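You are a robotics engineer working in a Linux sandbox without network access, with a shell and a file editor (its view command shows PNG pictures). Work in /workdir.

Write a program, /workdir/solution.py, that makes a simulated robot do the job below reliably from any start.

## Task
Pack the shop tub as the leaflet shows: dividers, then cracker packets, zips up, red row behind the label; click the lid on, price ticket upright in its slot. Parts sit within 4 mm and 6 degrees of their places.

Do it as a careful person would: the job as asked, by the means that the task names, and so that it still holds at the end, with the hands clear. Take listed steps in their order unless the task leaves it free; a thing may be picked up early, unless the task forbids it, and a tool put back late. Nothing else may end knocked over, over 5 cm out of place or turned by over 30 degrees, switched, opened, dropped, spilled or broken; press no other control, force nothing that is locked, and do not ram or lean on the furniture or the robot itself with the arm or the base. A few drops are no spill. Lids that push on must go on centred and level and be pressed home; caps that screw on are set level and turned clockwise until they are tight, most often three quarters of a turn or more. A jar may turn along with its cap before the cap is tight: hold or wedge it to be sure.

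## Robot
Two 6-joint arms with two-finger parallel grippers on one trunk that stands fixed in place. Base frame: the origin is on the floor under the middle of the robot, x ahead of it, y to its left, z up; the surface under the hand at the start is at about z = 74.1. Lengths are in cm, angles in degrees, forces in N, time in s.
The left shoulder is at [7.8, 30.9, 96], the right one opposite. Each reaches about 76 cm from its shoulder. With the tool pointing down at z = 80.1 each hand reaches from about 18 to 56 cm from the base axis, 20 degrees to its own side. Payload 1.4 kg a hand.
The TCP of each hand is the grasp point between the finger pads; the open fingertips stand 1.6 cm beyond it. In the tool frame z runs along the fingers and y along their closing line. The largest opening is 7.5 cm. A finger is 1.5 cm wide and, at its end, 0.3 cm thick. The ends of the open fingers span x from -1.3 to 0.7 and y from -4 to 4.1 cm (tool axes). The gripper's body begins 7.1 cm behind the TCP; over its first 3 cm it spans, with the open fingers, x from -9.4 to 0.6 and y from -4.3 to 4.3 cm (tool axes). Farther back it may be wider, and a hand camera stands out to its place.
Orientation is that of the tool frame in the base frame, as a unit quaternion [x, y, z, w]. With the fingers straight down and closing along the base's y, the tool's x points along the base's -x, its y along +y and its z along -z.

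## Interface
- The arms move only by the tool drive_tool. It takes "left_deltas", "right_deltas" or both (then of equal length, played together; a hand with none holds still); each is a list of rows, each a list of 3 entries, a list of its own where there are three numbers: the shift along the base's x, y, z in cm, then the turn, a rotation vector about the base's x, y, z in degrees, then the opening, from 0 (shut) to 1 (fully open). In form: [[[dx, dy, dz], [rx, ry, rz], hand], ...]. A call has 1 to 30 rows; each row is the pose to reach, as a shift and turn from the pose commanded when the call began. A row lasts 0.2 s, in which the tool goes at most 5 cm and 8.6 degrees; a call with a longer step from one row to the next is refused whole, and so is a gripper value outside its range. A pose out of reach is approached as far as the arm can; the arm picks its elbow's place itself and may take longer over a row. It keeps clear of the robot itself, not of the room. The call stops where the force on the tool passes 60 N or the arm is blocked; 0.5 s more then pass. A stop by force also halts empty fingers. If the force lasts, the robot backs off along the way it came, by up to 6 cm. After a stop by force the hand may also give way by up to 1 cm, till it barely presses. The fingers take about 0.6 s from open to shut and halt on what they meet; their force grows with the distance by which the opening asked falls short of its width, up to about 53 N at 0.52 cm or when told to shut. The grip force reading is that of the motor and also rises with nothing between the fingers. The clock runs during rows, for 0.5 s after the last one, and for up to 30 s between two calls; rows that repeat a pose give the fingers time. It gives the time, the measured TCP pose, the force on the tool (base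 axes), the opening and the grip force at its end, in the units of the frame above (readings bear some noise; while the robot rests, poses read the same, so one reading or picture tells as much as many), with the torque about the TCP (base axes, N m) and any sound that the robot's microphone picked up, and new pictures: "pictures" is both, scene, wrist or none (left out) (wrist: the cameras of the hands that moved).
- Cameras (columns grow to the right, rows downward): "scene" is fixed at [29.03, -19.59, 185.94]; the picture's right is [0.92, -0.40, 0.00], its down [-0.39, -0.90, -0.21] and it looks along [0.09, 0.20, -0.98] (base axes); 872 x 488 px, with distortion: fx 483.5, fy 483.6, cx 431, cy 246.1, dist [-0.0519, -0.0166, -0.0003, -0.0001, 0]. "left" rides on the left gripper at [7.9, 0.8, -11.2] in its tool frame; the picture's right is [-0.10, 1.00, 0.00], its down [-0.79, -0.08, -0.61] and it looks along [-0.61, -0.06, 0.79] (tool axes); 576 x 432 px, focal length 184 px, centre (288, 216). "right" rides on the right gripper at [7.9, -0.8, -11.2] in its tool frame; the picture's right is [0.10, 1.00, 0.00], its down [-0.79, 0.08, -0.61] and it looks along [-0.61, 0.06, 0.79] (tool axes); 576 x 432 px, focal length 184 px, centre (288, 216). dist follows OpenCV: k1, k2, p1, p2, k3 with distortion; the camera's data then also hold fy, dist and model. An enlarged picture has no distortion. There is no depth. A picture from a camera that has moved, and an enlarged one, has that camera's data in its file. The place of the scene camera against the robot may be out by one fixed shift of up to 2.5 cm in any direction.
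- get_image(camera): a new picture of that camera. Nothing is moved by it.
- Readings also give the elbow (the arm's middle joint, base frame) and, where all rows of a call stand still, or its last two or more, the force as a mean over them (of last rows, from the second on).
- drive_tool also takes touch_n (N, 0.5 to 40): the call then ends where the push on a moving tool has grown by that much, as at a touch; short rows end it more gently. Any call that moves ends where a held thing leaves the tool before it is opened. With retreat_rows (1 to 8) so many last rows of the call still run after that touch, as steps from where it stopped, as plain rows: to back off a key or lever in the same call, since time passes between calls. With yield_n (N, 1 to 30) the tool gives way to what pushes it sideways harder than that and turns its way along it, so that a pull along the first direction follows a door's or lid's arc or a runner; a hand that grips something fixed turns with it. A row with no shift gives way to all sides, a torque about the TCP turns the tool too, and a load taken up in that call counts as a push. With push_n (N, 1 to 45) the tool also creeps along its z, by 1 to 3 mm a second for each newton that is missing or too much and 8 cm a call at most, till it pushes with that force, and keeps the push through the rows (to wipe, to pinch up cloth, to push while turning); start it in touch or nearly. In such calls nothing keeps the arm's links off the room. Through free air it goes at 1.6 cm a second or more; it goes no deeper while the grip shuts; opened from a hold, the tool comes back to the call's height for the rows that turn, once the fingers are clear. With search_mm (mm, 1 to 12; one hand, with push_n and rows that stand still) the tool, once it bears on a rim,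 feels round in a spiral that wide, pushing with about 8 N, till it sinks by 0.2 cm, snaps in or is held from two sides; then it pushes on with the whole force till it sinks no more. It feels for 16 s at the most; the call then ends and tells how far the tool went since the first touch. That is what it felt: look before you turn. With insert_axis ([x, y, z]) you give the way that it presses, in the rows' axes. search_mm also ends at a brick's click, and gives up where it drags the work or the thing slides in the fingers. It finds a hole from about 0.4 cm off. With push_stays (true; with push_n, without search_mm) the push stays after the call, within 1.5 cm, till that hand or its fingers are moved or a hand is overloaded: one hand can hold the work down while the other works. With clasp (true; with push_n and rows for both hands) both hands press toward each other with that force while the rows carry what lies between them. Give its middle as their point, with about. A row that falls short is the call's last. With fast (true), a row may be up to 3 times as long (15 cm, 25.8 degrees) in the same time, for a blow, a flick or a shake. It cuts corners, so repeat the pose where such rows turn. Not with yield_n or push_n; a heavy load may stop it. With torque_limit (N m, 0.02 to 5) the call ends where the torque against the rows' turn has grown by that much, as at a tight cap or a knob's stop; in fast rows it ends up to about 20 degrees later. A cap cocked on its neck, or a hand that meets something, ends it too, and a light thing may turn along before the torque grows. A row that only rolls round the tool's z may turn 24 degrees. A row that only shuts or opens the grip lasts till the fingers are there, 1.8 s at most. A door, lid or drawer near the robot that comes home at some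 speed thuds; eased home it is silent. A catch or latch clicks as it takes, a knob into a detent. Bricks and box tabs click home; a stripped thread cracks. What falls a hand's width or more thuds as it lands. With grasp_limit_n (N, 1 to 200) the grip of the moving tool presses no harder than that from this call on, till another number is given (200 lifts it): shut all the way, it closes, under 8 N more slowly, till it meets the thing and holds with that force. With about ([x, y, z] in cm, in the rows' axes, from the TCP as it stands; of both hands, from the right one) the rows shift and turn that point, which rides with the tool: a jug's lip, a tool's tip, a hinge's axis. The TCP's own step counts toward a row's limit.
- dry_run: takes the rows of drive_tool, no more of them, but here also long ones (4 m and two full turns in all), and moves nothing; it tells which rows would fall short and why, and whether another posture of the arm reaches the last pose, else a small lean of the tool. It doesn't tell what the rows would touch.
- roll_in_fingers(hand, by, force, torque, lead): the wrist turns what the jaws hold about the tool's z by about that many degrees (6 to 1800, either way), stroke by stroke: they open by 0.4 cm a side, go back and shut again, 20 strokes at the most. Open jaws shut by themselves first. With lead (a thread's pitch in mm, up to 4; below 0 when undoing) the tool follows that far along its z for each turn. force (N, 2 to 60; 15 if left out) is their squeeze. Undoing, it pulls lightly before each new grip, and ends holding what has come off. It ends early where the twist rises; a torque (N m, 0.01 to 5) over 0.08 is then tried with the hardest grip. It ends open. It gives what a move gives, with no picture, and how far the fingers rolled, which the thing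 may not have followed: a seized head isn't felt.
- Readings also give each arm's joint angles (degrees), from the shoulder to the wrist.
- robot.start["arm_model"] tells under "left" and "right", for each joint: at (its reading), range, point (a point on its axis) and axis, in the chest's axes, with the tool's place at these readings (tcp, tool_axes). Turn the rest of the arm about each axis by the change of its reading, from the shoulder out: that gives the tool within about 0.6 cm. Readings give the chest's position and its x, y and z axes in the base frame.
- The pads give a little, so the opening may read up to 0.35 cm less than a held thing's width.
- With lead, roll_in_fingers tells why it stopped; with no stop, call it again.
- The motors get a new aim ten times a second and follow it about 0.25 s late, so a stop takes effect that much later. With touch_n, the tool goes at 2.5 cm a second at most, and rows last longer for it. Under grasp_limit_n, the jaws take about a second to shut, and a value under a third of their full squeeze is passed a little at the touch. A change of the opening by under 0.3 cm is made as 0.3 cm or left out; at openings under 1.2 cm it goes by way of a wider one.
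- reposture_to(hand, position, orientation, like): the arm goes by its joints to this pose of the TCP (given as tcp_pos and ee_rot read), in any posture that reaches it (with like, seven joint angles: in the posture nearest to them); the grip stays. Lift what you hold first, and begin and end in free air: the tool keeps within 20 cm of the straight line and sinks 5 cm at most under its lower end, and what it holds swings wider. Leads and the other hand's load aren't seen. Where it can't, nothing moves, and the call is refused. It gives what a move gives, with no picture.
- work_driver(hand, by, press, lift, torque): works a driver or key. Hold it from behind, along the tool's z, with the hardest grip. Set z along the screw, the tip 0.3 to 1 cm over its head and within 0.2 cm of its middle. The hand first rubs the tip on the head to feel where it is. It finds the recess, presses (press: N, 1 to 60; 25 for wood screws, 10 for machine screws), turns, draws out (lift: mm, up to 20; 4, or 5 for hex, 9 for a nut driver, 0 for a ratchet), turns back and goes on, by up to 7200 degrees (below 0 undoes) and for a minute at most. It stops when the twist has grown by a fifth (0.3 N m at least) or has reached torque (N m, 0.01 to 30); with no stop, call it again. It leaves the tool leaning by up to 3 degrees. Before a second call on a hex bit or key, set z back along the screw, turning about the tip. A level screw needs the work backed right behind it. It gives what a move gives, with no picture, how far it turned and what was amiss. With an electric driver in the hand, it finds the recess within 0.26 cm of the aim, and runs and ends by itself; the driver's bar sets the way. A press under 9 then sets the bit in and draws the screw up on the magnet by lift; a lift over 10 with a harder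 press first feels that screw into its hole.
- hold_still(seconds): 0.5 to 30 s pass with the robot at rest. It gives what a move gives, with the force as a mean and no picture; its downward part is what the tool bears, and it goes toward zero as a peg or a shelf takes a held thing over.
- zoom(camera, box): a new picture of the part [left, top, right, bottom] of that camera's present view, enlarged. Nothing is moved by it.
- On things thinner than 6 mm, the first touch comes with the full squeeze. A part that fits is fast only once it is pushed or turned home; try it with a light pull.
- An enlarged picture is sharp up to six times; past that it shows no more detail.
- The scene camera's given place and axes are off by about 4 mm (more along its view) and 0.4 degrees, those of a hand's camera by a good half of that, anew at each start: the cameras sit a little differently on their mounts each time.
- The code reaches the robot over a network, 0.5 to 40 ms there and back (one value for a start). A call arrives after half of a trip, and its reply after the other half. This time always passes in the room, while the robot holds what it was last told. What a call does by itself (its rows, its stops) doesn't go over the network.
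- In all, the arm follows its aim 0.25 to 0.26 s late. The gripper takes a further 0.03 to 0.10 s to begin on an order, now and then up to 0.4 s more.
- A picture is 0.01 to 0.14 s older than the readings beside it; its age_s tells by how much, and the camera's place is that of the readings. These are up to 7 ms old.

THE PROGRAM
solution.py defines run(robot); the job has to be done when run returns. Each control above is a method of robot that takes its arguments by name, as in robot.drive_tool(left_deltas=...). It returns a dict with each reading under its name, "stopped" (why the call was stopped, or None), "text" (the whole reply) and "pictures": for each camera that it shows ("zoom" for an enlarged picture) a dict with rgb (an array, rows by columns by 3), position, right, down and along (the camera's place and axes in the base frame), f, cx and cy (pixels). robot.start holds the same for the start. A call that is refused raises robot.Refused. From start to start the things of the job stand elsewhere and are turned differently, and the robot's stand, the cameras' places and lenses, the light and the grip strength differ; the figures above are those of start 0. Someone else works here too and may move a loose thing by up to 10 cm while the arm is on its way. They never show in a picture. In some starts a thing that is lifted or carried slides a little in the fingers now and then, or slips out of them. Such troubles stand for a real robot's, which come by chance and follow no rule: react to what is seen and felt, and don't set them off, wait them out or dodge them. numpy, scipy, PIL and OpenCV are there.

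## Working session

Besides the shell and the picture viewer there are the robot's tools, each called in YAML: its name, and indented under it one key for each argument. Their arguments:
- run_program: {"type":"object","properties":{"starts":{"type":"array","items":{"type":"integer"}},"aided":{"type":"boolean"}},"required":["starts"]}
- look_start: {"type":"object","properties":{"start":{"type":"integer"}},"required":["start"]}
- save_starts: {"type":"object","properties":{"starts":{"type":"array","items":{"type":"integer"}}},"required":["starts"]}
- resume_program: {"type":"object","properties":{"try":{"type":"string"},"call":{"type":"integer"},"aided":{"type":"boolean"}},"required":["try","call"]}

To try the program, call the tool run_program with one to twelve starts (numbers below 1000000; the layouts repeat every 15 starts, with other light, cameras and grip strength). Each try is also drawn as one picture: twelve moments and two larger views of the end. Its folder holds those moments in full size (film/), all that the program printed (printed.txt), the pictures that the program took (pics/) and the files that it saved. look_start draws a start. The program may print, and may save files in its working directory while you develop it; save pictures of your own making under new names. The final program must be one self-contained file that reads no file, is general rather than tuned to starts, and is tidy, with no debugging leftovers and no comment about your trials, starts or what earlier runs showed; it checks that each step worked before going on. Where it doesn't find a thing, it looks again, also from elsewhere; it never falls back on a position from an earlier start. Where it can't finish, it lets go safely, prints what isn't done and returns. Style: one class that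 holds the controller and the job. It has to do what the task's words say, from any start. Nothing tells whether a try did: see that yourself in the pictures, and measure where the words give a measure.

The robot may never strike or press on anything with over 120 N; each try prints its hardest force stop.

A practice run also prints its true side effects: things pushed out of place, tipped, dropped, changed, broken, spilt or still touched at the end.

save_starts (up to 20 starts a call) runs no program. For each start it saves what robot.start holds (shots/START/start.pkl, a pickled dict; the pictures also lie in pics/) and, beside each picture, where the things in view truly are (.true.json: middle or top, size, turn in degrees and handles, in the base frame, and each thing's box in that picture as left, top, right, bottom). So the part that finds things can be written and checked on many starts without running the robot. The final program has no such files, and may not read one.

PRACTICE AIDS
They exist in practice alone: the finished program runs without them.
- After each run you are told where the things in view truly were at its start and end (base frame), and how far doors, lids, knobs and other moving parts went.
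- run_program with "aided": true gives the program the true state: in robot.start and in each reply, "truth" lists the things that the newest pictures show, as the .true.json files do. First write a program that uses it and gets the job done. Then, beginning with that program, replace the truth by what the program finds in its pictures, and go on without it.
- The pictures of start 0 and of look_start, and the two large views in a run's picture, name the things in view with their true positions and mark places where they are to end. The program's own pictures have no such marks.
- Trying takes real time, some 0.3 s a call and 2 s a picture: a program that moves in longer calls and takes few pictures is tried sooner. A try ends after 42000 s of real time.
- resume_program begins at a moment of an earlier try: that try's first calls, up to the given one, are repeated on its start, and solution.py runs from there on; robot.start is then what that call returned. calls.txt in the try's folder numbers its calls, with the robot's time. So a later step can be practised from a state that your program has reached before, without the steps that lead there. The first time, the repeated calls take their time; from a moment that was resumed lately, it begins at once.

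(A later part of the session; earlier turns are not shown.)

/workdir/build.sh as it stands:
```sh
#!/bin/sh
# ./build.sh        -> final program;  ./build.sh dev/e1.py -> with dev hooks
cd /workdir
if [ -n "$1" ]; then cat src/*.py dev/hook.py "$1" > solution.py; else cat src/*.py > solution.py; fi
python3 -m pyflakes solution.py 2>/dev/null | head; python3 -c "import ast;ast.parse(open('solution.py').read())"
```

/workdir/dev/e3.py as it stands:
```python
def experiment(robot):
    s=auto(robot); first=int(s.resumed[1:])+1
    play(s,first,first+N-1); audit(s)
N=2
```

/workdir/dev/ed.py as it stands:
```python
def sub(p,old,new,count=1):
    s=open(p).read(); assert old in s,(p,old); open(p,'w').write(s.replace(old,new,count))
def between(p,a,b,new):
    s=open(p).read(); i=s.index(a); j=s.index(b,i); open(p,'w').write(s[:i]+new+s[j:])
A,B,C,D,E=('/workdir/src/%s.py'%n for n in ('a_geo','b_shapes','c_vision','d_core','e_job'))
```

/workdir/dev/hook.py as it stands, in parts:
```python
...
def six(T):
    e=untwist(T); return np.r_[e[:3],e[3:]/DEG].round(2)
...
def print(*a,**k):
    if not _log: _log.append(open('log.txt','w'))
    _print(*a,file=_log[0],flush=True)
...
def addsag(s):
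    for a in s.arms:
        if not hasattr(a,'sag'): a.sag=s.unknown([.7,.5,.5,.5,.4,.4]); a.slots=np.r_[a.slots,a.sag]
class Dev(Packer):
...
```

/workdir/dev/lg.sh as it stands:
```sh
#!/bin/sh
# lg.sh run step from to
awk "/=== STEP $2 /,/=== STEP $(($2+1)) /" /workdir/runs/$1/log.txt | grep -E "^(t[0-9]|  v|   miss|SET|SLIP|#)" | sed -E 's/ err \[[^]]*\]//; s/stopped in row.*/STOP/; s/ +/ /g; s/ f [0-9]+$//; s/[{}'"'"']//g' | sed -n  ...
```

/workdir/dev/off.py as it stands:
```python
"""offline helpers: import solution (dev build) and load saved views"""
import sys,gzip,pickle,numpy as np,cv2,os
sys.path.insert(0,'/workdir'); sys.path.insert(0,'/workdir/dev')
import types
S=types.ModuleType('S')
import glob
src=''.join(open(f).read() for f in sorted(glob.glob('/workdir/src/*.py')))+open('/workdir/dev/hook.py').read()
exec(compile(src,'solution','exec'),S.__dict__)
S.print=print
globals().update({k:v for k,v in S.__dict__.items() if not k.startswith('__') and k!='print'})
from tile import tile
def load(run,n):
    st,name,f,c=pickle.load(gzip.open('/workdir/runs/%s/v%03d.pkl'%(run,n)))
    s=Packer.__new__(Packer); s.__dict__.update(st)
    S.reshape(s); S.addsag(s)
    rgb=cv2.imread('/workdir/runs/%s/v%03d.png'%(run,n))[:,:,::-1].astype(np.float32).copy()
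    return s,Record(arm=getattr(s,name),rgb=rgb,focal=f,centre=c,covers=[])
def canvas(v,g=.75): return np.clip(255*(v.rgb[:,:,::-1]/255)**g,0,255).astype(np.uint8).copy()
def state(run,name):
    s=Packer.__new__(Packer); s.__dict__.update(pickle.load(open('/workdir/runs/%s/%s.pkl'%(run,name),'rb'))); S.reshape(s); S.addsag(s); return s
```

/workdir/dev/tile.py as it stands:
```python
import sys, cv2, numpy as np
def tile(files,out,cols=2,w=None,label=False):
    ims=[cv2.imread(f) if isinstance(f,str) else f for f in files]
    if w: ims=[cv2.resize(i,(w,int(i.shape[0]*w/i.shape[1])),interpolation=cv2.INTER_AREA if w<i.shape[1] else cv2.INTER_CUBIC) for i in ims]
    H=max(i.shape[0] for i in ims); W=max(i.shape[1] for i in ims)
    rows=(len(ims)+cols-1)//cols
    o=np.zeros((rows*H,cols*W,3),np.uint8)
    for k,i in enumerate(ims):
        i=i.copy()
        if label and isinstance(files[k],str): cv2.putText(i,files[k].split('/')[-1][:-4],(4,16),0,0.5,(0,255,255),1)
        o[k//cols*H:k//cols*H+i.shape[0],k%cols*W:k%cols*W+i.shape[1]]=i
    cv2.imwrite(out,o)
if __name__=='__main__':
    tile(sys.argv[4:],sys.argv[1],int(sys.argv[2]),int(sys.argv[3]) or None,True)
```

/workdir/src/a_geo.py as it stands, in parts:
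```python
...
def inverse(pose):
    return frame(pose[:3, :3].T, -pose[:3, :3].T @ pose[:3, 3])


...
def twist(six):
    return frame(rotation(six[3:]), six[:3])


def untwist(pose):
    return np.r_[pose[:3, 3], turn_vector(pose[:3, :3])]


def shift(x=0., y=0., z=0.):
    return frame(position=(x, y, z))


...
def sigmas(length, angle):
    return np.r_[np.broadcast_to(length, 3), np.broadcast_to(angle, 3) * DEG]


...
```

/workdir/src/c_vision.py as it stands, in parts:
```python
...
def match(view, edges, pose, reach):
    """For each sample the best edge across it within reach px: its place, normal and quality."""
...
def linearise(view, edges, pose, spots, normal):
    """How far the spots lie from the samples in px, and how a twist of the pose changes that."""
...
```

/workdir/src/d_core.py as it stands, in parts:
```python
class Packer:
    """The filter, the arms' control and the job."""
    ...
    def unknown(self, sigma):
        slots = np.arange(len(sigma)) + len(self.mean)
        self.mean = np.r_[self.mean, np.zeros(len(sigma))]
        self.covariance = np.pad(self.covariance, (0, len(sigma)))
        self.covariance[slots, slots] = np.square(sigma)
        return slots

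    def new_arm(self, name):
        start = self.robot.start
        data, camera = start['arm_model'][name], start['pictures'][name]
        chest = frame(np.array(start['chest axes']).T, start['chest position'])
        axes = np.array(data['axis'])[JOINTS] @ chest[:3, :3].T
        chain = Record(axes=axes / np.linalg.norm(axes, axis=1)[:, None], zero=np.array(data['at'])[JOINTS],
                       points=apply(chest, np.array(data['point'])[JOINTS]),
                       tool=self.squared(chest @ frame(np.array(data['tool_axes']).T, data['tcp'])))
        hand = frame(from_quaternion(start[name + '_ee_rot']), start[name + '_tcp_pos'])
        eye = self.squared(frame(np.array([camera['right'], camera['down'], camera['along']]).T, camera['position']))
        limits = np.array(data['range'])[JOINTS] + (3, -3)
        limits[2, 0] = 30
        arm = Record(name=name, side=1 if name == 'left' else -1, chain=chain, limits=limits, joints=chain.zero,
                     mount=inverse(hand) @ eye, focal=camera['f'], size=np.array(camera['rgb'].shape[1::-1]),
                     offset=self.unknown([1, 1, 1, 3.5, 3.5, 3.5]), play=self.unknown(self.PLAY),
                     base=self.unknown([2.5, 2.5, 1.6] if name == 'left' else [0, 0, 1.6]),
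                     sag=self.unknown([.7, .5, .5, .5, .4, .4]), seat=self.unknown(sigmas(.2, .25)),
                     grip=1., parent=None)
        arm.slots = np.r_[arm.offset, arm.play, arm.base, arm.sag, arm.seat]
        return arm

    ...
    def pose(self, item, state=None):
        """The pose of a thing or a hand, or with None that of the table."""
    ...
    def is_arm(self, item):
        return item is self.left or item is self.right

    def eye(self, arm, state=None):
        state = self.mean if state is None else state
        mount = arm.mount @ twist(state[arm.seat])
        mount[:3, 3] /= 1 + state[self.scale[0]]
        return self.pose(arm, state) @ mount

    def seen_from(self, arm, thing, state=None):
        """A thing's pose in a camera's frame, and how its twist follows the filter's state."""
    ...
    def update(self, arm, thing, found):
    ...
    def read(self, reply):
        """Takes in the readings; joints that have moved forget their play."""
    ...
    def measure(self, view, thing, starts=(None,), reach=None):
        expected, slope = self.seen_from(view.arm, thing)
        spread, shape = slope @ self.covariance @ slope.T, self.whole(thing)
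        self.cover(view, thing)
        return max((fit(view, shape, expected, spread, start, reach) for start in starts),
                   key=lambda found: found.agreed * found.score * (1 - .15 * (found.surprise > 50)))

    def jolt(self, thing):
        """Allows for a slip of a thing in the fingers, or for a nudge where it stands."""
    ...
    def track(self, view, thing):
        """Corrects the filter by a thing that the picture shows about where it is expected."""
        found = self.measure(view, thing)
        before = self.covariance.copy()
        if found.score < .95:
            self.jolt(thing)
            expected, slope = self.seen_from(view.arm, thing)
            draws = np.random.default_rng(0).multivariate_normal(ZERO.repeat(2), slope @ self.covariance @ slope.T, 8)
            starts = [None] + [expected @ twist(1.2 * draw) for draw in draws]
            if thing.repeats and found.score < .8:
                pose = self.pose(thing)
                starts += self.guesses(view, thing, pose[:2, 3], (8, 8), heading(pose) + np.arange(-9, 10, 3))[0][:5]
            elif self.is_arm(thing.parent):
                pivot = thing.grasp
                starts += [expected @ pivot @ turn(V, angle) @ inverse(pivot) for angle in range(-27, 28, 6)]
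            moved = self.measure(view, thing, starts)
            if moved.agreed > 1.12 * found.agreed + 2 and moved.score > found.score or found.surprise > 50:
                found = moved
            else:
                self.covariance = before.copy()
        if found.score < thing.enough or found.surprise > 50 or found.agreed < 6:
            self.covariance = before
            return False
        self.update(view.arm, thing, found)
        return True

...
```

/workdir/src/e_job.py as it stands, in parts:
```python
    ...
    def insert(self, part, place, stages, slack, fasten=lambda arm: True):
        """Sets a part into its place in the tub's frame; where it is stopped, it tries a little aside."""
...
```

```bash
cd /workdir && cat > /tmp/p.py <<'EOF'
import sys; sys.path.insert(0,'/workdir/dev')
from ed import *
sub(D,'sag=self.unknown([.7, .5, .5, .5, .4, .4])','sag=self.unknown([1, .6, .5, .5, .4, .4])')
sub('/workdir/dev/hook.py','[.7,.5,.5,.5,.4,.4]','[1,.6,.5,.5,.4,.4]')
sub(D,'''            starts = [None] + [expected @ twist(1.2 * draw) for draw in draws]
''','''            starts = [None] + [expected @ twist(1.2 * draw) for draw in draws]
            starts += [expected @ shift(u) for u in (-1.4, 1.4) if thing.hull[0, 1] > 4]
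''')
EOF
python3 /tmp/p.py && sed -i 's/^N=2/N=3/' dev/e3.py && ./build.sh dev/e3.py && cat src/c_vision.py | sed -n 1,175p
```

```text
# ---------------------------------------------------------------- fitting models to pictures

def project(view, points):
    return view.focal * points[..., :2] / np.maximum(points[..., 2:], .5) + view.centre


def channels(rgb):
    return np.concatenate([rgb, rgb.min(-1, keepdims=True), rgb.max(-1, keepdims=True)], -1)


def hidden(points, eye, blocks):
    rays = eye - points
    rays[np.abs(rays) < 1e-6] = 1e-6
    enter = (blocks[None, :, :, 0] + .03 - points[:, None]) / rays[:, None]
    leave = (blocks[None, :, :, 1] - .03 - points[:, None]) / rays[:, None]
    near, far = np.minimum(enter, leave).max(2), np.maximum(enter, leave).min(2)
    return ((far > near) & (far > 0) & (near < 1)).any(1)


def showing(edges, blocks, pose):
    """The samples that their own thing does not hide; pose is the thing's in the camera's frame."""
    eye = inverse(pose)[:3, 3]
    rays = eye - edges[:, POINT]
    edges = edges[(rays * edges[:, FACE]).sum(1) * (rays * edges[:, OTHER]).sum(1) <= 0]
    return edges[~hidden(edges[:, POINT], eye, blocks)]


def bulge(edges, scale):
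    """How many px a rounded or thin edge shows beside its middle line; blur widens the thinnest."""
    return np.hypot(edges[:, RADIUS] * scale, .9 * (edges[:, RADIUS] > 0))


def outline(view, edges, pose):
    """Where samples lie in the picture, the way in which their tint rises, and their px per cm."""
    points = apply(pose, edges[:, POINT])
    spot = project(view, points)
    along, inward = ((project(view, points + .01 * way @ pose[:3, :3].T) - spot) * 100
                     for way in (edges[:, ALONG], -edges[:, FACE] - edges[:, OTHER]))
    stretch = np.linalg.norm(along, axis=-1) + 1e-9
    normal = along[..., ::-1] * (-1, 1) / stretch[..., None]
    normal *= np.where((inward * normal).sum(-1) < 0, -1, 1)[..., None]
    scale = view.focal / np.maximum(points[..., 2], .5)
    return spot - normal * bulge(edges, scale)[:, None], normal, scale, stretch


def visible(view, shape, pose):
    edges = showing(shape.edges, shape.inner, pose)
    spot, _, scale, stretch = outline(view, edges, pose)
    inside = ((spot > 4) & (spot < np.array(view.rgb.shape[1::-1]) - 5)).all(1)
    edges = edges[inside & (scale < view.focal / 2) & (stretch > .2 * scale)]
    for cover, blocks in view.covers:
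        back = inverse(cover)
        edges = edges[~hidden(apply(back @ pose, edges[:, POINT]), back[:3, 3], blocks)]
    return edges


def match(view, edges, pose, reach):
    """For each sample the best edge across it within reach px: its place, normal and quality."""
    spot, normal, scale, stretch = outline(view, edges, pose)
    across = np.arange(-reach - 6, reach + 6.1, .5)
    along = np.linspace(-.2, .2, 5) * stretch[:, None]
    grid = (spot[:, None, None] + across[:, None] * normal[:, None, None]
            + along[:, :, None, None] * (normal[:, ::-1] * (1, -1))[:, None, None])
    grid = grid.astype(np.float32).reshape(len(spot), -1, 2)
    strips = cv2.remap(view.rgb, grid[..., 0], grid[..., 1], cv2.INTER_LINEAR, borderMode=cv2.BORDER_REPLICATE)
    strips = channels(strips.reshape(len(spot), 5, len(across), 3).mean(1))
    profiles = np.einsum('noc,nmc->mno', strips, TINT_MIX[edges[:, TINT].astype(int)])
    answer = gaussian_filter1d(profiles, 2., order=1).max(0) * 5
    bars = edges[:, BAR] > 0
    if bars.any():
        smooth = gaussian_filter1d(profiles[0, bars], 2.)
        flank = np.round(np.clip(1.6 * edges[bars, BAR] * scale[bars], 3, 9) + 1).astype(int)[:, None]
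        low, high = (np.take_along_axis(smooth, np.clip(np.arange(len(across)) + way * flank, 0, len(across) - 1), 1)
                     for way in (-1, 1))
        answer[bars] = smooth - (low + high) / 2 - np.abs(high - low) / 4
    peak = (answer > np.roll(answer, 1, 1)) & (answer >= np.roll(answer, -1, 1)) & (np.abs(across) <= reach)
    merit = peak * np.maximum(answer, 0) ** .7 * np.exp(-.7 * (across / reach) ** 2)
    rows, best = np.arange(len(spot)), np.clip(merit.argmax(1), 1, len(across) - 2)
    before, top, after = (answer[rows, best + k] for k in (-1, 0, 1))
    offset = across[best] + .25 * np.clip((before - after) / np.minimum(before - 2 * top + after, -1e-6), -1, 1)
    quality = (merit[rows, best] > 0) * np.clip((top - 2) / 8, 0, 1) * edges[:, WEIGHT]
    return spot + offset[:, None] * normal, normal, quality


def linearise(view, edges, pose, spots, normal):
    """How far the spots lie from the samples in px, and how a twist of the pose changes that."""
    points = apply(pose, edges[:, POINT])
    scale = view.focal / np.maximum(points[:, 2], .5)
    slope = np.c_[normal, -(normal * points[:, :2]).sum(1) / points[:, 2]] * scale[:, None] @ pose[:3, :3]
    miss = ((spots - project(view, points)) * normal).sum(1) + bulge(edges, scale)
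    return miss, np.c_[slope, np.cross(edges[:, POINT], slope)], scale


def fit(view, shape, expected, spread, pose=None, reach=None):
    """Fits a model near its expected pose; score is the share of its visible edges that agree."""
    pose = expected if pose is None else pose
    prior = np.linalg.inv(spread + 1e-9 * np.eye(6))
    edges = visible(view, shape, pose)
    if reach is None and len(edges):
        _, slope, _ = linearise(view, edges, pose, *outline(view, edges, pose)[:2])
        reach = np.clip(2.5 * np.sqrt(((slope @ spread) * slope).sum(1).mean()), 4, 26)
    while len(edges) > 5:
        spots, normal, quality = match(view, edges, pose, round(reach))
        width = max(.5, reach / 3)
        for _ in range(5):
            miss, slope, scale = linearise(view, edges, pose, spots, normal)
            slack = np.maximum(width, edges[:, ROUGH] * scale / 2)
            noise = 6 * (width ** 2 + (6 * edges[:, ROUGH] ** 2 * scale) ** 2)
            weight = quality / (1 + (miss / slack) ** 2) ** 2 / noise
            information, pull = slope.T @ (slope * weight[:, None]), slope.T @ (weight * miss)
            step = np.linalg.solve(information + prior, pull - prior @ untwist(inverse(expected) @ pose))
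            pose = pose @ twist(step)
        if reach < 2.5:
            agreed = (quality * (np.abs(miss) < np.maximum(1.2, edges[:, ROUGH] * scale))).sum()
            away, shown = untwist(inverse(expected) @ pose), edges[:, WEIGHT].sum()
            return Record(pose=pose, information=information, pull=pull - information @ step, agreed=agreed,
                          shown=shown, score=agreed / shown, surprise=away @ prior @ away)
        reach *= .68
        edges = visible(view, shape, pose)
    return Record(pose=pose, information=np.zeros((6, 6)), pull=np.zeros(6), agreed=0, shown=0, score=0, surprise=0)


def direction_maps(view, tint, slack):
    """For 16 directions: how clearly the tint rises that way near each px, less mere clutter."""
    plane = cv2.GaussianBlur(channels(view.rgb) @ TINT_MIX[tint, 0], (0, 0), 1.)
    gx, gy = (cv2.Sobel(plane, cv2.CV_32F, *way, ksize=3) / 8 for way in ((1, 0), (0, 1)))
    strength = np.clip((np.hypot(gx, gy) - .8) / 3, 0, 1)
    angle = np.arctan2(gy, gx)
    disc = cv2.getStructuringElement(cv2.MORPH_ELLIPSE, (2 * slack + 1, 2 * slack + 1))
    maps = np.array([cv2.GaussianBlur(cv2.dilate(strength * (np.cos(angle - k * np.pi / 8) > .95), disc), (0, 0),
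                                      slack / 2) for k in range(16)])
    return maps - .7 * maps.mean(0)


def search(view, shape, poses, places, slack, count):
    """The likeliest of the poses (in the camera's frame) when moved to each of the places."""
    maps, found = {}, []
    size = np.array(view.rgb.shape[1::-1])
    for pose in poses:
        edges = showing(shape.edges, shape.inner, frame(pose[:3, :3], pose[:3, 3] + places.mean(0)))
        edges = edges[np.linspace(0, len(edges) - 1, min(len(edges), 130)).astype(int)]
        points = apply(pose, edges[:, POINT]) + places[:, None]
        spot = project(view, points)
        along, inward = (project(view, points + .01 * way @ pose[:3, :3].T) - spot
                         for way in (edges[:, ALONG], -edges[:, FACE] - edges[:, OTHER]))
        side = np.sign(inward[..., 1] * along[..., 0] - inward[..., 0] * along[..., 1])
        way = np.round(np.arctan2(side * along[..., 0], -side * along[..., 1]) * 8 / np.pi).astype(int) % 16
        inside = ((spot >= 0) & (spot < size - 1)).all(-1) & (points[..., 2] > 2)
        column, row = np.clip(spot + .5, 0, size - 1).astype(int).transpose(2, 0, 1)
        total = np.zeros(len(places))
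        for tint in np.unique(edges[:, TINT]).astype(int):
            if tint not in maps:
                maps[tint] = direction_maps(view, tint, slack)
            own = edges[:, TINT] == tint
            total += (maps[tint][way[:, own], row[:, own], column[:, own]] * inside[:, own]) @ edges[own, WEIGHT]
        total /= edges[:, WEIGHT].sum()
        found += [(total[k], frame(pose[:3, :3], pose[:3, 3] + places[k])) for k in np.argsort(-total)[:3 * count]]
    best = []
    for _, pose in sorted(found, key=lambda item: -item[0]):
        if all(np.linalg.norm(untwist(inverse(pose) @ other) / sigmas(1.8, 12)) > 1 for other in best):
            best.append(pose)
            if len(best) == count:
                break
    return best



# ---------------------------------------------------------------- making out a fallen part

def wrinkles(first, second):
    """Points on grey, patterned surfaces, from two views taken a little apart."""
    def blur(plane, size=2.5):
        return cv2.GaussianBlur(plane, (0, 0), size)
```

resume_program:
  try: "064_start115"
  call: 481
  aided: true

```text
start 115: the program ran to its end; ended at 832 s after 119 calls; force stops 0; side effects: none; picture: runs/067_start115/film.png
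truly, at the start (base frame, cm): shop tub middle [55.3, -2.6, 79.5], turned -88.0 degrees; red cracker packet middle [49.8, -26.5, 79.5], turned -92.0 degrees; red cracker packet middle [59.4, -20.2, 79.5], turned -92.0 degrees; red cracker packet middle [44.9, -33.0, 79.5], turned -92.0 degrees; orange cracker packet middle [45.4, -19.7, 79.5], turned -92.0 degrees; orange cracker packet middle [58.9, -33.5, 79.5], turned -92.0 degrees; orange cracker packet middle [54.5, -26.7, 79.5], turned -92.0 degrees; green cracker packet middle [54.7, -20.1, 79.5], turned -92.0 degrees; green cracker packet middle [45.2, -26.4, 79.5], turned -92.0 degrees; green cracker packet middle [54.3, -33.3, 79.5], turned -92.0 degrees; white cracker packet middle [59.2, -26.8, 79.5], turned -92.0 degrees; white cracker packet middle [50.1, -19.9, 79.5], turned -92.0 degrees; white cracker packet middle [49.6, -33.1, 79.5], turned -92.0 degrees; short divider middle [45.1, 32.4, 77.9], turned -76.0 degrees; short divider middle [47.5, 33.0, 77.9], turned -76.0 degrees; long divider middle [49.8, 33.5, 77.9], turned -76.0 degrees
truly, at the end (base frame, cm): shop tub middle [39.3, -1.0, 79.5], turned -90.0 degrees; red cracker packet middle [35.1, -1.0, 79.3], turned -91.0 degrees; red cracker packet middle [35.2, 5.0, 79.3], turned -91.0 degrees; red cracker packet middle [35.2, -7.0, 79.3], turned -90.0 degrees; orange cracker packet middle [37.9, -6.9, 79.3], turned -91.0 degrees; green cracker packet middle [40.6, -6.9, 79.3], turned -90.0 degrees; white cracker packet middle [43.5, -7.0, 79.3], turned -90.0 degrees; short divider middle [39.3, -3.9, 77.8], turned 0.0 degrees; short divider middle [39.3, 2.0, 77.8], turned 0.0 degrees; long divider middle [42.1, -1.0, 77.8],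 turned -90.0 degrees; long divider middle [39.3, -0.9, 77.8], turned -90.0 degrees; long divider middle [36.5, -0.9, 77.8], turned -91.0 degrees; price ticket middle [39.3, -1.0, 87.5], turned -90.0 degrees; shop tub lid middle [39.3, -1.0, 84.9], turned 90.0 degrees; bag rack middle [52.2, -26.6, 76.5], turned -92.0 degrees; tub leaflet middle [75.9, -3.0, 88.0], turned -88.0 degrees
resume (np.float64(0.0), '065_start115', 's19')
done t 832 pics 278
AUDIT pac12 0.22 y1 t0; div5 0.14 y1 t2; tic1 0.19 y0 t0; lid1 0.21 y0 t0;
real 229 s
```

```bash
cd /workdir && sh dev/lg.sh 067_start115 20 1 90 | grep -v "tub FAIL" | cut -c1-120 | head -70;  tail -30 runs/067_start115/log.txt | grep -E "^(left)"
```

```text
t690.8 r [ 28.05 -24.98 106. ] w 1.3 F [ 0.3 1.1 -0.4] 
t694.6 l [ 51.69 35.87 104.1 ] w 7.49 F [0.1 0.6 0.1] 
 v224 l cand 0.5s [ 77.22 38.11 74.16 -115.52] lid ok sc 1.00 n 116 sur 0.5 d [0. 0. 0. 0. 0. 0.]
 v225 l cand 0.5s [ 77.13 38.11 74.22 -115.52] lid ok sc 0.97 n 112 sur 1.4 d [0. 0. 0. 0. 0. 0.]
t705.6 l [75.52 37.75 81.75] w 1.58 F [-3.1 -0.2 0.6] 
 v226 l JOLT lid ok sc 1.00 n 94 sur 4.3 d [ 1.03 0.38 0.87 0.66 0.43 -0.09]
t708.0 l [75.05 37.33 77.64] w 1.58 F [-1.9 -0.6 0.4] 
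t710.1 l [75.44 37.35 77.01] w 1.58 F [-2.4 -0.7 1.1] push_n: 3 
t713.5 l [70.26 36.99 76.58] w 1.51 F [2.3 0.3 3.2] push_n: 3 
t714.5 l [69.24 36.74 76.61] w 1.51 F [1.7 0.3 2.7] 
t716.2 l [68.24 36.53 81.73] w 1.54 F [-1. -0.3 0.7] 
 v227 l track lid ok sc 0.93 n 99 sur 0.6 d [ 0.06 0.88 0.04 -0.01 0.15 0.67]
t722.9 l [72.01 36.04 82.7 ] w 0.0 F [-1.9 0.1 -0.1] 
 v228 l JOLT lid ok sc 0.65 n 67 sur 2.5 d [-0.37 -0.69 0.03 -0.2 0.28 -0.06]
t725.2 l [71.62 36.13 78.36] w 0.0 F [-3.1 0. 1.2] 
t727.3 l [71.97 36.13 77.22] w 0.0 F [-1.1 -0.6 1.6] push_n: 3 
t730.9 l [65.23 35.52 77.09] w 0.0 F [ 1.8 -0.7 3.5] push_n: 3 
t731.8 l [64.11 35.21 77.14] w 0.0 F [ 2.2 -0.9 3.3] 
t733.5 l [62.88 35.08 82.62] w 0.0 F [ 2.1 -0.1 -0.5] 
 v229 l track lid ok sc 0.95 n 87 sur 3.6 d [ 1.68 -1.37 0.02 -0.05 0.03 -4.5 ]
t738.7 l [62.9 35.67 82.05] w 3.0 F [ 2.7 -0.8 0.1] 
 v230 l track lid ok sc 0.75 n 67 sur 5.8 d [ 0.07 -0.47 0.12 -0.67 0.04 -0.69]
t739.8 l [62.71 35.69 79.62] w 3.0 F [ 0.6 0.2 -0.5] 
t741.4 l [62.77 35.73 77. ] w 3.0 F [-3.2 -0.2 -0.3] touch_n: 12 
t742.5 l [62.78 35.77 76.97] w 1.73 F [0.3 0.1 4. ] grasp_limit_n: 200 
t744.0 l [62.63 35.67 83.76] w 1.46 F [-1.2 -0.1 -0.2] 
t752.2 l [37.43 -1.02 89.34] w 1.44 F [-0.2 -0.4 -0.9] 
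 v231 r track tub ok sc 0.91 n 131 sur 1.2 d [ 0.19 -0.02 -0.17 -0.23 -0.1 -0.3 ]
 v231 r track lid ok sc 0.66 n 65 sur 1.3 d [ 0.15 -0.07 0.29 0.1 -0.21 0.18]
t754.4 l [37.37 -1.05 88.29] w 1.44 F [ 0.7 -0.9 0. ] touch_n: 8 
 v232 r track tub ok sc 0.91 n 126 sur 0.1 d [-0. -0. -0. -0.02 0.01 -0.02]
 v232 r track lid ok sc 0.66 n 66 sur 0.6 d [ 0.05 -0.04 0. 0.05 -0.03 0.1 ]
 v233 l JOLT lid ok sc 0.73 n 71 sur 2.8 d [ 0.04 -0.14 -0.31 -1.47 0.67 0.03]
 miss [ 0.23 -0.15 -0.5 -1.47 0.5 0.19] own [ 0.16 -0.12 -0.12 -1.18 0.42 0.14]
t757.1 l [37.37 -1.37 88.86] w 1.44 F [-1.9 1.2 -1.6] touch_n: 8 
 v234 r track tub ok sc 0.91 n 128 sur 0.0 d [-0. -0. -0. -0.01 0. -0. ]
 v234 r JOLT lid ok sc 0.82 n 80 sur 2.5 d [ 0.82 -0.06 0.18 0.96 -0.18 -0.36]
 v235 l track lid ok sc 0.94 n 73 sur 1.4 d [ 0.14 -0.04 -0.19 -0.18 -0.01 0.23]
 miss [ 0.84 -0.17 0.13 0.62 0.18 -0.53] own [ 1.1 -0.15 -0.14 -0.31 0.2 -0.01]
t759.8 l [37.13 -2.21 88.7 ] w 1.44 F [-0.6 0.2 -0.5] touch_n: 8 
 v236 r track tub ok sc 0.88 n 122 sur 0.1 d [ 0. -0. -0.01 -0. -0. -0. ]
 v236 r track lid ok sc 0.87 n 84 sur 0.2 d [ 0.08 -0.03 -0.02 -0.06 -0.05 0.02]
 v237 l track lid ok sc 0.95 n 74 sur 0.5 d [-0.02 0. 0.01 0.05 0.09 0.07]
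 miss [ 0.03 0.14 -0.11 0.46 -0.12 -0.1 ] own [ 1.12 -0.14 -0.14 -0.3 0.28 0.05]
t762.9 l [37.33 -2.18 87.32] w 1.44 F [-0.4 1.4 0.1] touch_n: 8 
 v238 r track tub ok sc 0.85 n 86 sur 0.1 d [ 0. -0. -0. -0. -0. -0.]
 v238 r track lid ok sc 0.89 n 86 sur 0.3 d [ 0.08 -0.02 -0.03 -0.04 -0.08 -0.01]
 v239 l track lid ok sc 0.95 n 74 sur 0.5 d [-0.01 0.01 0. 0.04 0.04 0.03]
 miss [ 0.08 -0.08 0.11 -0.24 -0.08 0.08] own [ 1.14 -0.14 -0.14 -0.31 0.31 0.07]
t765.9 l [37.34 -2.27 86.43] w 1.44 F [-0.8 -0.5 2.1] touch_n: 8 
 miss [-0.06 -0.09 0.14 -0.43 0.1 -0.02] own [ 1.14 -0.14 -0.14 -0.31 0.31 0.07]
t768.8 l [37.25 -2.29 85.95] w 1.39 F [ 1. 1. 12.6] push_n: 15 snap
t769.6 l [37.26 -2.35 86.07] w 1.39 F [1.4 1.8 6. ] snap
t770.4 l [37.29 -2.34 86.09] w 1.39 F [-1.4 1.4 -0.9] snap
t771.5 l [37.26 -2.34 86.05] w 2.59 F [-0.8 0. -0.3] snap
t773.2 l [37.3 -2.23 93.77] w 2.59 F [-0.3 -0.2 -0.5] snap
 v240 r track tub ok sc 0.87 n 68 sur 0.0 d [ 0.01 -0.16 -0. 0. -0. 0.13]
 v240 r track lid ok sc 1.00 n 116 sur 1.6 d [-0.07 0.09 -0.15 -0.89 0.27 -0.22]
 v241 l track lid ok sc 1.00 n 87 sur 2.0 d [ 0.18 -0.14 -0.15 -0.07 -0.19 0.38]
 miss [-0.02 0.05 -0.2 -0.97 0.2 -0.13] own [-0.02 0.05 -0.2 -0.97 0.2 -0.13]
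left off [ 0.63  0.05 -0.63 -3.71  4.02 -1.44] [0.42 0.16 0.29 0.27 0.18 0.25] sag [-0.38  0.85 -0.18 -0.29 -0.11  0.27] base [-3.91 -0.66 -0.68] seat [-0.27 -0.13 -0.25  0.12  0.1   0.05] [0.04 0.07 0.06 0.08 0.13 0.14]
```

```bash
cd /workdir && cat > /tmp/q.py <<'EOF'
import sys; sys.path.insert(0,'/workdir/dev')
from off import *
for n in (228,230,231,232,233):
    s,v=load('067_start115',n); t=s.lid; s.jolt(t); e,sl=s.seen_from(v.arm,t)
    print('v',n,'sd',np.sqrt(np.diag(sl@s.covariance@sl.T))/sigmas(1,1))
    for reach in (None,10):
        for u in (0,-1.4,1.4):
            f=s.measure(v,t,[e@shift(u)],reach); print('  ',reach,u,'%.2f %d sur %.1f'%(f.score,f.agreed,f.surprise),six(inverse(e)@f.pose))
EOF
python3 /tmp/q.py; python3 dev/tile.py /tmp/t.png 2 576 runs/067_start115/o2{28,30,32,33}.jpg
```

```text
v 228 sd [0.63 0.53 0.34 0.53 0.39 2.58]
   None 0 0.65 67 sur 2.5 [-0.37 -0.69  0.03 -0.2   0.28 -0.06]
   None -1.4 0.65 67 sur 2.5 [-0.37 -0.69  0.03 -0.2   0.28 -0.06]
   None 1.4 0.65 67 sur 2.5 [-0.37 -0.69  0.03 -0.2   0.28 -0.06]
   10 0 0.60 56 sur 1.6 [ 0.26 -0.38 -0.36 -0.36 -0.23 -0.69]
   10 -1.4 0.60 56 sur 1.6 [ 0.24 -0.38 -0.36 -0.36 -0.23 -0.68]
   10 1.4 0.60 56 sur 1.6 [ 0.26 -0.39 -0.36 -0.36 -0.23 -0.69]
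v 230 sd [0.6  0.54 0.27 0.52 0.43 2.58]
   None 0 0.73 66 sur 1.4 [-0.18 -0.48  0.11 -0.1   0.19 -0.79]
   None -1.4 0.73 66 sur 1.4 [-0.18 -0.48  0.11 -0.1   0.19 -0.79]
   None 1.4 0.73 66 sur 1.4 [-0.18 -0.48  0.11 -0.1   0.19 -0.79]
   10 0 0.73 66 sur 1.4 [-0.17 -0.48  0.11 -0.1   0.16 -0.79]
   10 -1.4 0.73 66 sur 1.4 [-0.17 -0.48  0.11 -0.1   0.16 -0.79]
   10 1.4 0.63 55 sur 3.3 [ 0.79 -0.23 -0.32 -0.32 -0.4  -1.17]
v 231 sd [0.73 0.35 0.65 1.34 6.13 1.33]
   None 0 0.71 70 sur 2.3 [ 0.7   0.01  0.12 -0.95  1.    0.79]
   None -1.4 0.71 70 sur 2.3 [ 0.7   0.01  0.12 -0.95  1.    0.79]
   None 1.4 0.71 70 sur 2.3 [ 0.7   0.01  0.12 -0.95  1.01  0.79]
   10 0 0.57 56 sur 1.6 [ 0.19 -0.01  0.09 -0.55 -0.79  1.54]
   10 -1.4 0.57 56 sur 1.6 [ 0.19 -0.01  0.09 -0.54 -0.78  1.55]
   10 1.4 0.71 70 sur 2.2 [ 0.71  0.    0.11 -0.9   1.    0.78]
v 232 sd [0.66 0.19 0.53 1.12 6.04 1.11]
   None 0 0.74 72 sur 1.3 [ 0.51  0.01  0.06  0.52  0.74 -0.35]
   None -1.4 0.74 72 sur 1.3 [ 0.51  0.01  0.06  0.52  0.74 -0.35]
   None 1.4 0.74 72 sur 1.3 [ 0.51  0.01  0.06  0.52  0.74 -0.35]
   10 0 0.68 66 sur 0.2 [ 0.11 -0.    0.05  0.35 -0.04  0.17]
   10 -1.4 0.68 66 sur 0.2 [ 0.11 -0.    0.05  0.35 -0.04  0.17]
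   10 1.4 0.74 72 sur 1.3 [ 0.51  0.02  0.07  0.52  0.72 -0.33]
v 233 sd [0.64 0.09 0.53 1.09 6.03 1.1 ]
   None 0 0.73 71 sur 2.8 [ 0.04 -0.14 -0.31 -1.47  0.67  0.03]
   None -1.4 0.73 71 sur 2.8 [ 0.04 -0.14 -0.31 -1.47  0.67  0.03]
   None 1.4 0.73 71 sur 2.8 [ 0.04 -0.14 -0.31 -1.47  0.67  0.03]
   10 0 0.74 71 sur 2.7 [ 0.04 -0.14 -0.31 -1.46  0.67  0.02]
   10 -1.4 0.74 71 sur 2.7 [ 0.04 -0.14 -0.31 -1.46  0.67  0.02]
   10 1.4 0.74 71 sur 2.7 [ 0.04 -0.14 -0.31 -1.46  0.67  0.02]
```

View /tmp/t.png

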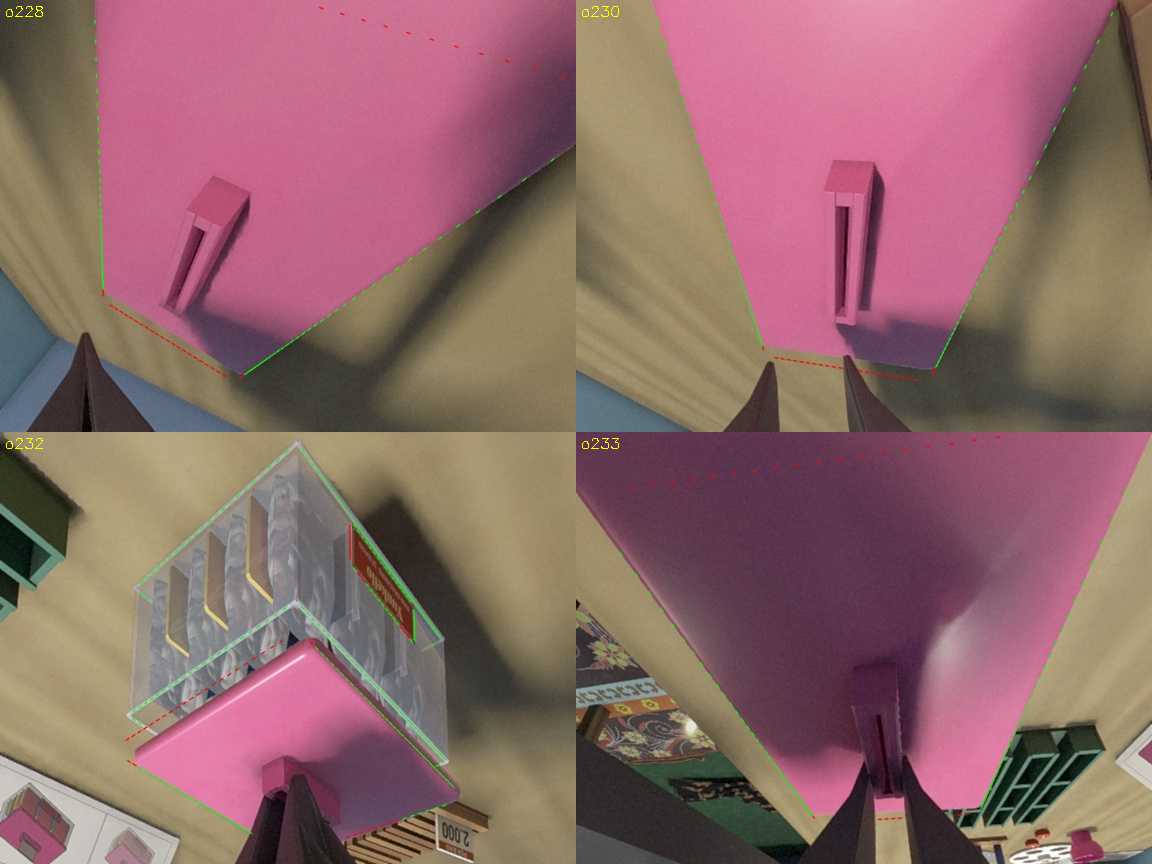

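```bash
cd /workdir && cat > /tmp/p.py <<'EOF'
import sys; sys.path.insert(0,'/workdir/dev')
from ed import *
sub(C,'''    pose = expected if pose is None else pose
    prior =''','''    pose = start = expected if pose is None else pose
    prior =''')
sub(C,'''        width = max(.5, reach / 3)
        for _ in range(5):
            miss, slope, scale = linearise(view, edges, pose, spots, normal)
            slack''','''        width, anchor = max(.5, reach / 3), expected if reach < 2.5 else start
        for _ in range(5):
            miss, slope, scale = linearise(view, edges, pose, spots, normal)
            slack''')
sub(C,'pull - prior @ untwist(inverse(expected) @ pose))','pull - prior @ untwist(inverse(anchor) @ pose))')
s=open(C).read().replace('stretch','lengthwise'); open(C,'w').write(s)
EOF
python3 /tmp/p.py; python3 /tmp/q.py | grep -v "   10"; cat > dev/replay.py <<'EOF'
import sys,re,time; sys.path.insert(0,'/workdir/dev')
from off import *
run=sys.argv[1]; rows={}
for l in open('/workdir/runs/%s/log.txt'%run):
    m=re.match(r'  v(\d+) \w (track|JOLT) (.*) (ok|FAIL) sc (\S+) n (\S+) sur (\S+) d \[(.*)\]',l)
    if m: rows.setdefault(int(m[1]),[]).append((m[3],m[4]=='ok',float(m[5]),float(m[6]),np.array(m[8].split(),float),m[2]))
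N=0
for n,L in rows.items():
    if all(r[2]>=.95 and r[5]=='track' or r[3]==0 for r in L): continue
    s,v=load(run,n)
    for name,ok,sc,ag,d,kind in L:
        c=[t for t in s.things if t.name==name]
        if len(c)>1:
            c=[t for t in c if s.is_arm(t.parent) or t.fallen] or [t for t in c if t.parent is s.tub][-1:]
        if not c: continue
        t=c[0]; e=inverse(s.eye(v.arm))@s.pose(t); got=[]
        s.update=lambda a,t,f:(got.append(f),Packer.update(s,a,t,f))
        ok2=s.track(v,t); N+=1
        if ok2!=ok or ok and np.abs((six(inverse(e)@got[0].pose)-d)/[.2,.2,.2,2.5,2.5,2.5]).max()>1:
            print(run[-3:],n,v.arm.name[0],name,'held' if s.is_arm(t.parent) else '','old',kind,ok,sc,ag,d.round(1),'new',*(('%.2f %.0f'%(got[0].score,got[0].agreed),six(inverse(e)@got[0].pose).round(1)) if ok2 else ('FAIL',)),flush=True)
print(run,'tracks',N)
EOF
(for r in 111 124; do timeout 280 python3 dev/replay.py 064_start$r; done > /tmp/r1.txt 2>&1 &  for r in 123 133; do timeout 280 python3 dev/replay.py 064_start$r; done > /tmp/r2.txt 2>&1; wait); cat /tmp/r1.txt /tmp/r2.txt | sed -E 's/ +/ /g' | cut -c1-170
```

```text
v 228 sd [0.63 0.53 0.34 0.53 0.39 2.58]
   None 0 0.65 67 sur 2.5 [-0.37 -0.69  0.03 -0.2   0.28 -0.06]
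   None -1.4 0.48 56 sur 1.9 [-0.31 -0.67 -0.01 -0.22  0.13  0.19]
   None 1.4 0.94 82 sur 6.5 [ 1.   -0.69 -0.   -0.37 -0.18  0.07]
v 230 sd [0.6  0.54 0.27 0.52 0.43 2.58]
   None 0 0.73 66 sur 1.4 [-0.18 -0.48  0.11 -0.1   0.19 -0.79]
   None -1.4 0.55 62 sur 1.4 [-0.2  -0.47  0.05 -0.14  0.25 -0.75]
   None 1.4 1.00 84 sur 8.7 [ 1.46 -0.49  0.09 -0.32 -0.21 -0.79]
v 231 sd [0.73 0.35 0.65 1.34 6.13 1.33]
   None 0 0.71 70 sur 2.3 [ 0.7   0.01  0.12 -0.95  1.    0.79]
   None -1.4 0.65 65 sur 0.3 [ 0.05 -0.1   0.13  0.31  0.02 -0.21]
   None 1.4 0.74 73 sur 2.5 [ 0.82 -0.05  0.03 -0.87  0.82  0.8 ]
v 232 sd [0.66 0.19 0.53 1.12 6.04 1.11]
   None 0 0.74 72 sur 1.3 [ 0.51  0.01  0.06  0.52  0.74 -0.35]
   None -1.4 0.57 57 sur 0.1 [-0.01 -0.01  0.04  0.27  0.16  0.01]
   None 1.4 0.71 70 sur 4.6 [ 0.98 -0.06 -0.19 -1.05  0.87  0.86]
v 233 sd [0.64 0.09 0.53 1.09 6.03 1.1 ]
   None 0 0.73 71 sur 2.8 [ 0.04 -0.14 -0.31 -1.47  0.67  0.03]
   None -1.4 0.67 66 sur 2.8 [ 0.03 -0.14 -0.36 -1.45  0.91  0.07]
   None 1.4 0.95 72 sur 4.2 [ 0.74 -0.15 -0.31 -1.28  0.43 -0.06]
111 41 l short divider old track True 0.78 57.0 [-0. -0.1 0. -0. -0.2 -0.2] new 0.82 67 [ 0. -0.3 0. -3.1 0.2 -0. ]
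111 51 l short divider old track True 0.78 55.0 [ 0. -0. 0. -0.1 -0.3 -0.5] new 0.86 70 [ 0. -0.3 0. -2.9 0.1 -0.4]
111 224 l lid old JOLT True 0.64 68.0 [-0.1 -0.1 0.1 0.1 0.2 1.4] new 1.00 116 [-1.3 -0.1 0.1 0.1 0.3 1.4]
111 226 l lid old JOLT True 0.78 68.0 [ 0.1 0.6 -0.1 0.1 0.1 1. ] new 1.00 105 [-1.1 0.6 -0.1 0.2 0.4 1.1]
111 227 r lid held old track False 0.19 18.0 [ 0. 0.1 -0.2 0.2 -0. -0. ] new 1.00 100 [-1.6 -0.1 -0.8 -0.4 -2.4 -0.2]
111 228 r lid held old track False 0.59 57.0 [ 0.1 0.1 -0.3 0.5 -1.5 -0.6] new 1.00 100 [-1.7 -0.1 -0.7 -0.6 -2.4 -0.2]
111 231 l lid held old track True 0.9 83.0 [-0. 0. 0.2 0. 0.1 0.2] new 0.99 91 [ 0.3 0. 0.2 0.1 -0.2 0.5]
111 245 l ticket held old track True 0.89 24.0 [ 0. -0. 0. 0. 0. 0.1] new 1.00 29 [-0.2 -0. 0. 0.1 1. 0.3]
111 259 l tub old track True 0.78 78.0 [-0. -0.1 -0.1 -0.1 0.1 0. ] new 0.88 94 [ 0.2 -0.1 -0.1 -0.1 0.1 0.1]
064_start111 tracks 344
124 143 r rack old track False 0.07 1.0 [ 0. 0. 0. 0. 0. -0.] new 0.87 8 [ 0.2 0.3 -0. 0. -0. 1.4]
124 162 r orange packet held old JOLT True 0.81 60.0 [ 0. -0.4 0.1 -0.1 -0.4 0.8] new 0.87 63 [ 0.1 -0. 0.4 1.2 -0.5 0.5]
124 257 r white packet held old track False 0.5 24.0 [-0. -0. -0. -0.1 0.1 0. ] new 0.50 25 [ 0. -0. 0. -0.1 0. 0. ]
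123 123 l orange packet held old track False 0.45 26.0 [-0.2 0.1 0.1 0.2 0.2 0.1] new 0.56 32 [-0.2 0.1 0.2 0.1 -0.4 0.2]
064_start123 tracks 302
064_start133 tracks 354
```

```bash
cd /workdir; sed -n 168,305p src/c_vision.py; cat src/*.py > /tmp/all.py; awk 'length>120{print FILENAME": "FNR": "length}' src/*.py; python3 -m pyflakes /tmp/all.py; python3 -m pycodestyle --max-line-length=120 /tmp/all.py 2>&1 | head -20
```

```text
# ---------------------------------------------------------------- making out a fallen part

def wrinkles(first, second):
    """Points on grey, patterned surfaces, from two views taken a little apart."""
    def blur(plane, size=2.5):
        return cv2.GaussianBlur(plane, (0, 0), size)

    one, two = (np.tanh((blur(plane, .7) - blur(plane)) / .06)
                for plane in (np.log(view.rgb.mean(2) + 10) for view in (first, second)))
    rows, columns = np.indices(one.shape)
    rays = np.dstack([(np.dstack([columns, rows]) - first.centre) / first.focal, np.ones(one.shape)])
    rays = rays @ first.eye[:3, :3].T
    rays /= np.minimum(rays[..., 2:], -.1)
    levels, likeness = ORIGIN[2] - first.eye[2, 3] + np.arange(-1, 16, .2), []
    for level in levels:
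        spots = project(second, apply(inverse(second.eye), first.eye[:3, 3] + rays * level))
        other = cv2.remap(two, spots.astype(np.float32), None, cv2.INTER_LINEAR)
        likeness.append(blur(one * other) / np.sqrt((blur(one ** 2) + .005) * (blur(other ** 2) + .005)))
    colour = blur(first.rgb, 1.)
    plain = blur(np.float32(np.ptp(colour, axis=2) < .22 * colour.max(2)), 1.5) > .85
    sure = (np.max(likeness, axis=0) > .85) & plain
    return first.eye[:3, 3] + rays[sure] * levels[np.argmax(likeness, axis=0)[sure], None]


def tinted(view, tint, points):
    """For each point, from 0 to 1, how much more of a tint the view shows there than round about."""
    near, wide = (cv2.GaussianBlur(channels(view.rgb) @ TINT_MIX[tint, 0], (0, 0), size) for size in (2, view.focal / 7))
    spots = project(view, apply(inverse(view.eye), points))
    return np.clip(map_coordinates(near - wide, spots.T[::-1], order=0) / 40, 0, 1)


def thinned(points):
    """One point for each small cube that holds several."""
    _, cubes, counts = np.unique(points // .4, axis=0, return_inverse=True, return_counts=True)
    sums = np.zeros((len(counts), 3))
    np.add.at(sums, cubes.ravel(), points)
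    return (sums / counts[:, None])[counts > 4]


def cells_of(space, points):
    return np.ravel_multi_index(((points - space.low) / space.step + .5).astype(int).T, space.size, 'clip').T


def rate_sheets(views, space, sheet, poses):
    """How well the views bear out a rectangle at each pose: by edges along its rim and points on its faces."""
    turns = Rotation.from_rotvec(poses[:, 3:]).as_matrix().transpose(0, 2, 1)
    rim, faces, halo = (poses[:, None, :3] + points @ turns for points in (sheet.rim, sheet.faces, 1.5 * sheet.rim))
    cells, inner = cells_of(space, rim), cells_of(space, faces)
    total = space.skin[inner].mean(1) - .5 * space.skin[cells_of(space, halo)].mean(1)
    total -= np.maximum(space.taken[inner].mean(1) - .25, 0) + np.maximum(ORIGIN[2] - .3 - rim[..., 2].min(1), 0)
    total += .12 * np.exp(-np.square(rim - sheet.last)[..., :2].mean((1, 2)) / 5)
    for view in views:
        spot = project(view, apply(inverse(view.eye), rim))
        sides = spot.reshape(len(spot), 4, -1, 2)
        x, y = (sides[:, :, -1] - sides[:, :, 0]).T
        sense = np.sign(x[0] * y[1] - y[0] * x[1])
        way = np.round(np.arctan2(sense * x, -sense * y).T * 8 / np.pi).astype(int) % 16
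        within = np.clip(spot, 0, np.array(view.rgb.shape[1::-1]) - 1)
        column, row = (within + .5).astype(int).transpose(2, 0, 1)
        shown = view.open[cells] & (within == spot).all(-1)
        total += np.where(shown, view.maps[way.repeat(sides.shape[2], 1), row, column], .08).mean(1) / len(views)
    return total


def scatter(rng, space, half, last):
    """Batches of poses in a space: on the table's top, under the last known pose, and anyhow."""
    size, far = (20000, 3), space.low + space.step * np.array(space.size)
    for batch in range(40):
        middles = rng.uniform(space.low + (3, 3, 0), far - 3, size)
        turns = Rotation.from_quat(rng.normal(size=(len(middles), 4)))
        if batch < 4:
            turns = Rotation.from_rotvec(rng.uniform(0, 2 * np.pi, size) * W)
            turns, middles[:, 2] = turns * Rotation.from_rotvec(batch % 2 * 90 * DEG * U), ORIGIN[2] + half[2 - batch % 2]
        elif batch < 8:
            turns = Rotation.from_rotvec(rng.normal(0, 12 * DEG, size)) * Rotation.from_matrix(last[:3, :3])
            middles[:, :2] = rng.normal(last[:3, 3], 1.2, size)[:, :2]
        yield np.c_[middles, turns.as_rotvec()]


def sift(views, space, edges, last, count):
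    """The likeliest poses of a flat thing that has fallen from the last known one, each both ways up."""
    rng, tint = np.random.default_rng(0), int(edges[0, TINT])
    points = edges[edges[:, TINT] == tint, POINT]
    half = np.ptp(points, axis=0) / 2
    thin, last = half.argmin(), last @ shift(*points.max(0) - half)
    corners = np.insert([(-1, -1), (1, -1), (1, 1), (-1, 1), (-1, -1)], thin, 0, axis=1) * half
    rim = np.vstack([np.linspace(start, end, 11)[1::2] for start, end in zip(corners, corners[1:])])
    face, depth = np.vstack([.75 * rim, .35 * rim[1::3]]), .8 * half * (np.arange(3) == thin)
    sheet = Record(rim=rim, faces=np.vstack([face + depth, face - depth]), last=apply(last, rim))
    for view in views:
        view.maps = direction_maps(view, tint, int(np.clip(.45 * view.focal / (view.eye[2, 3] - ORIGIN[2]), 2, 9)))
    pool = [poses[np.argsort(-rate_sheets(views, space, sheet, poses))[:100]]
            for poses in scatter(rng, space, half, last)]
    poses = np.vstack(pool)
    rates = rate_sheets(views, space, sheet, poses)
    for stride in np.geomspace(.8, .15, 60):
        tried = poses + stride * sigmas(.65, 10) * rng.normal(size=poses.shape)
        gain = np.maximum(rate_sheets(views, space, sheet, tried) - rates, 0)
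        poses[gain > 0], rates = tried[gain > 0], rates + gain
    best = []
    for pose in map(twist, poses[np.argsort(-rates)]):
        if len(best) < count and all(cdist(apply(pose, corners), apply(other, corners)).min(0).max() > 1.5
                                     for other in best):
            best.append(pose)
    return [pose @ turn(U, over) @ shift(*half - points.max(0)) for pose in best for over in (0, 180)]


def fit_skin(points, pose, spread, width):
    """Draws a packet's skin to the points near it; gives the pose, its spread and the points' number."""
    expected, prior = pose, np.linalg.inv(spread)
    for _ in range(4):
        local = apply(inverse(pose), points)
        heights = local @ SKIN.equations[:, :3].T + SKIN.equations[:, 3]
        miss, normal = heights.max(1), SKIN.equations[heights.argmax(1), :3]
        slope, near = np.c_[normal, np.cross(local, normal)], np.exp(-(miss / width) ** 2)
        information = slope.T @ (slope * near[:, None]) / (12 * width ** 2) + prior
        pull = slope.T @ (near * miss) / (12 * width ** 2) - prior @ untwist(inverse(expected) @ pose)
        pose = pose @ twist(np.linalg.solve(information, pull))
    return pose, np.linalg.inv(information), near.sum()


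def fit_all(views, points, shape, pose):
    """Fits a model to points on its skin and to views, the fullest first; a merit of 1 is a clear find."""
    def fullness(view):
        return np.linalg.det(np.cov(project(view, apply(inverse(view.eye) @ pose, shape.edges[:, POINT])).T))

    for size in (1., .7, .45, .3):
        spread, agreed, shown = np.diag(sigmas(.6 * size, 6 * size) ** 2), 0., 15. * len(views)
        pose, spread, covered = fit_skin(points, pose, spread, .2 + size / 3)
        for view in sorted(views, key=fullness, reverse=True):
            found = fit(view, shape, inverse(view.eye) @ pose, spread)
            pose, spread = view.eye @ found.pose, np.linalg.inv(np.linalg.inv(spread) + found.information)
            spread += np.diag(sigmas(.07, .25) ** 2)
            agreed, shown = agreed + found.agreed, shown + found.shown
    return Record(pose=pose, agreed=agreed, score=agreed / shown, covered=covered, merit=1.4 * agreed / shown + covered / 400)
src/b_shapes.py: 90: 125
src/c_vision.py: 195: 121
src/c_vision.py: 241: 122
src/c_vision.py: 303: 126
src/d_core.py: 412: 121
src/e_job.py: 197: 124
src/e_job.py: 589: 122
src/e_job.py: 657: 121
python3.13: No module named pycodestyle
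python3.13: No module named pyflakes
```

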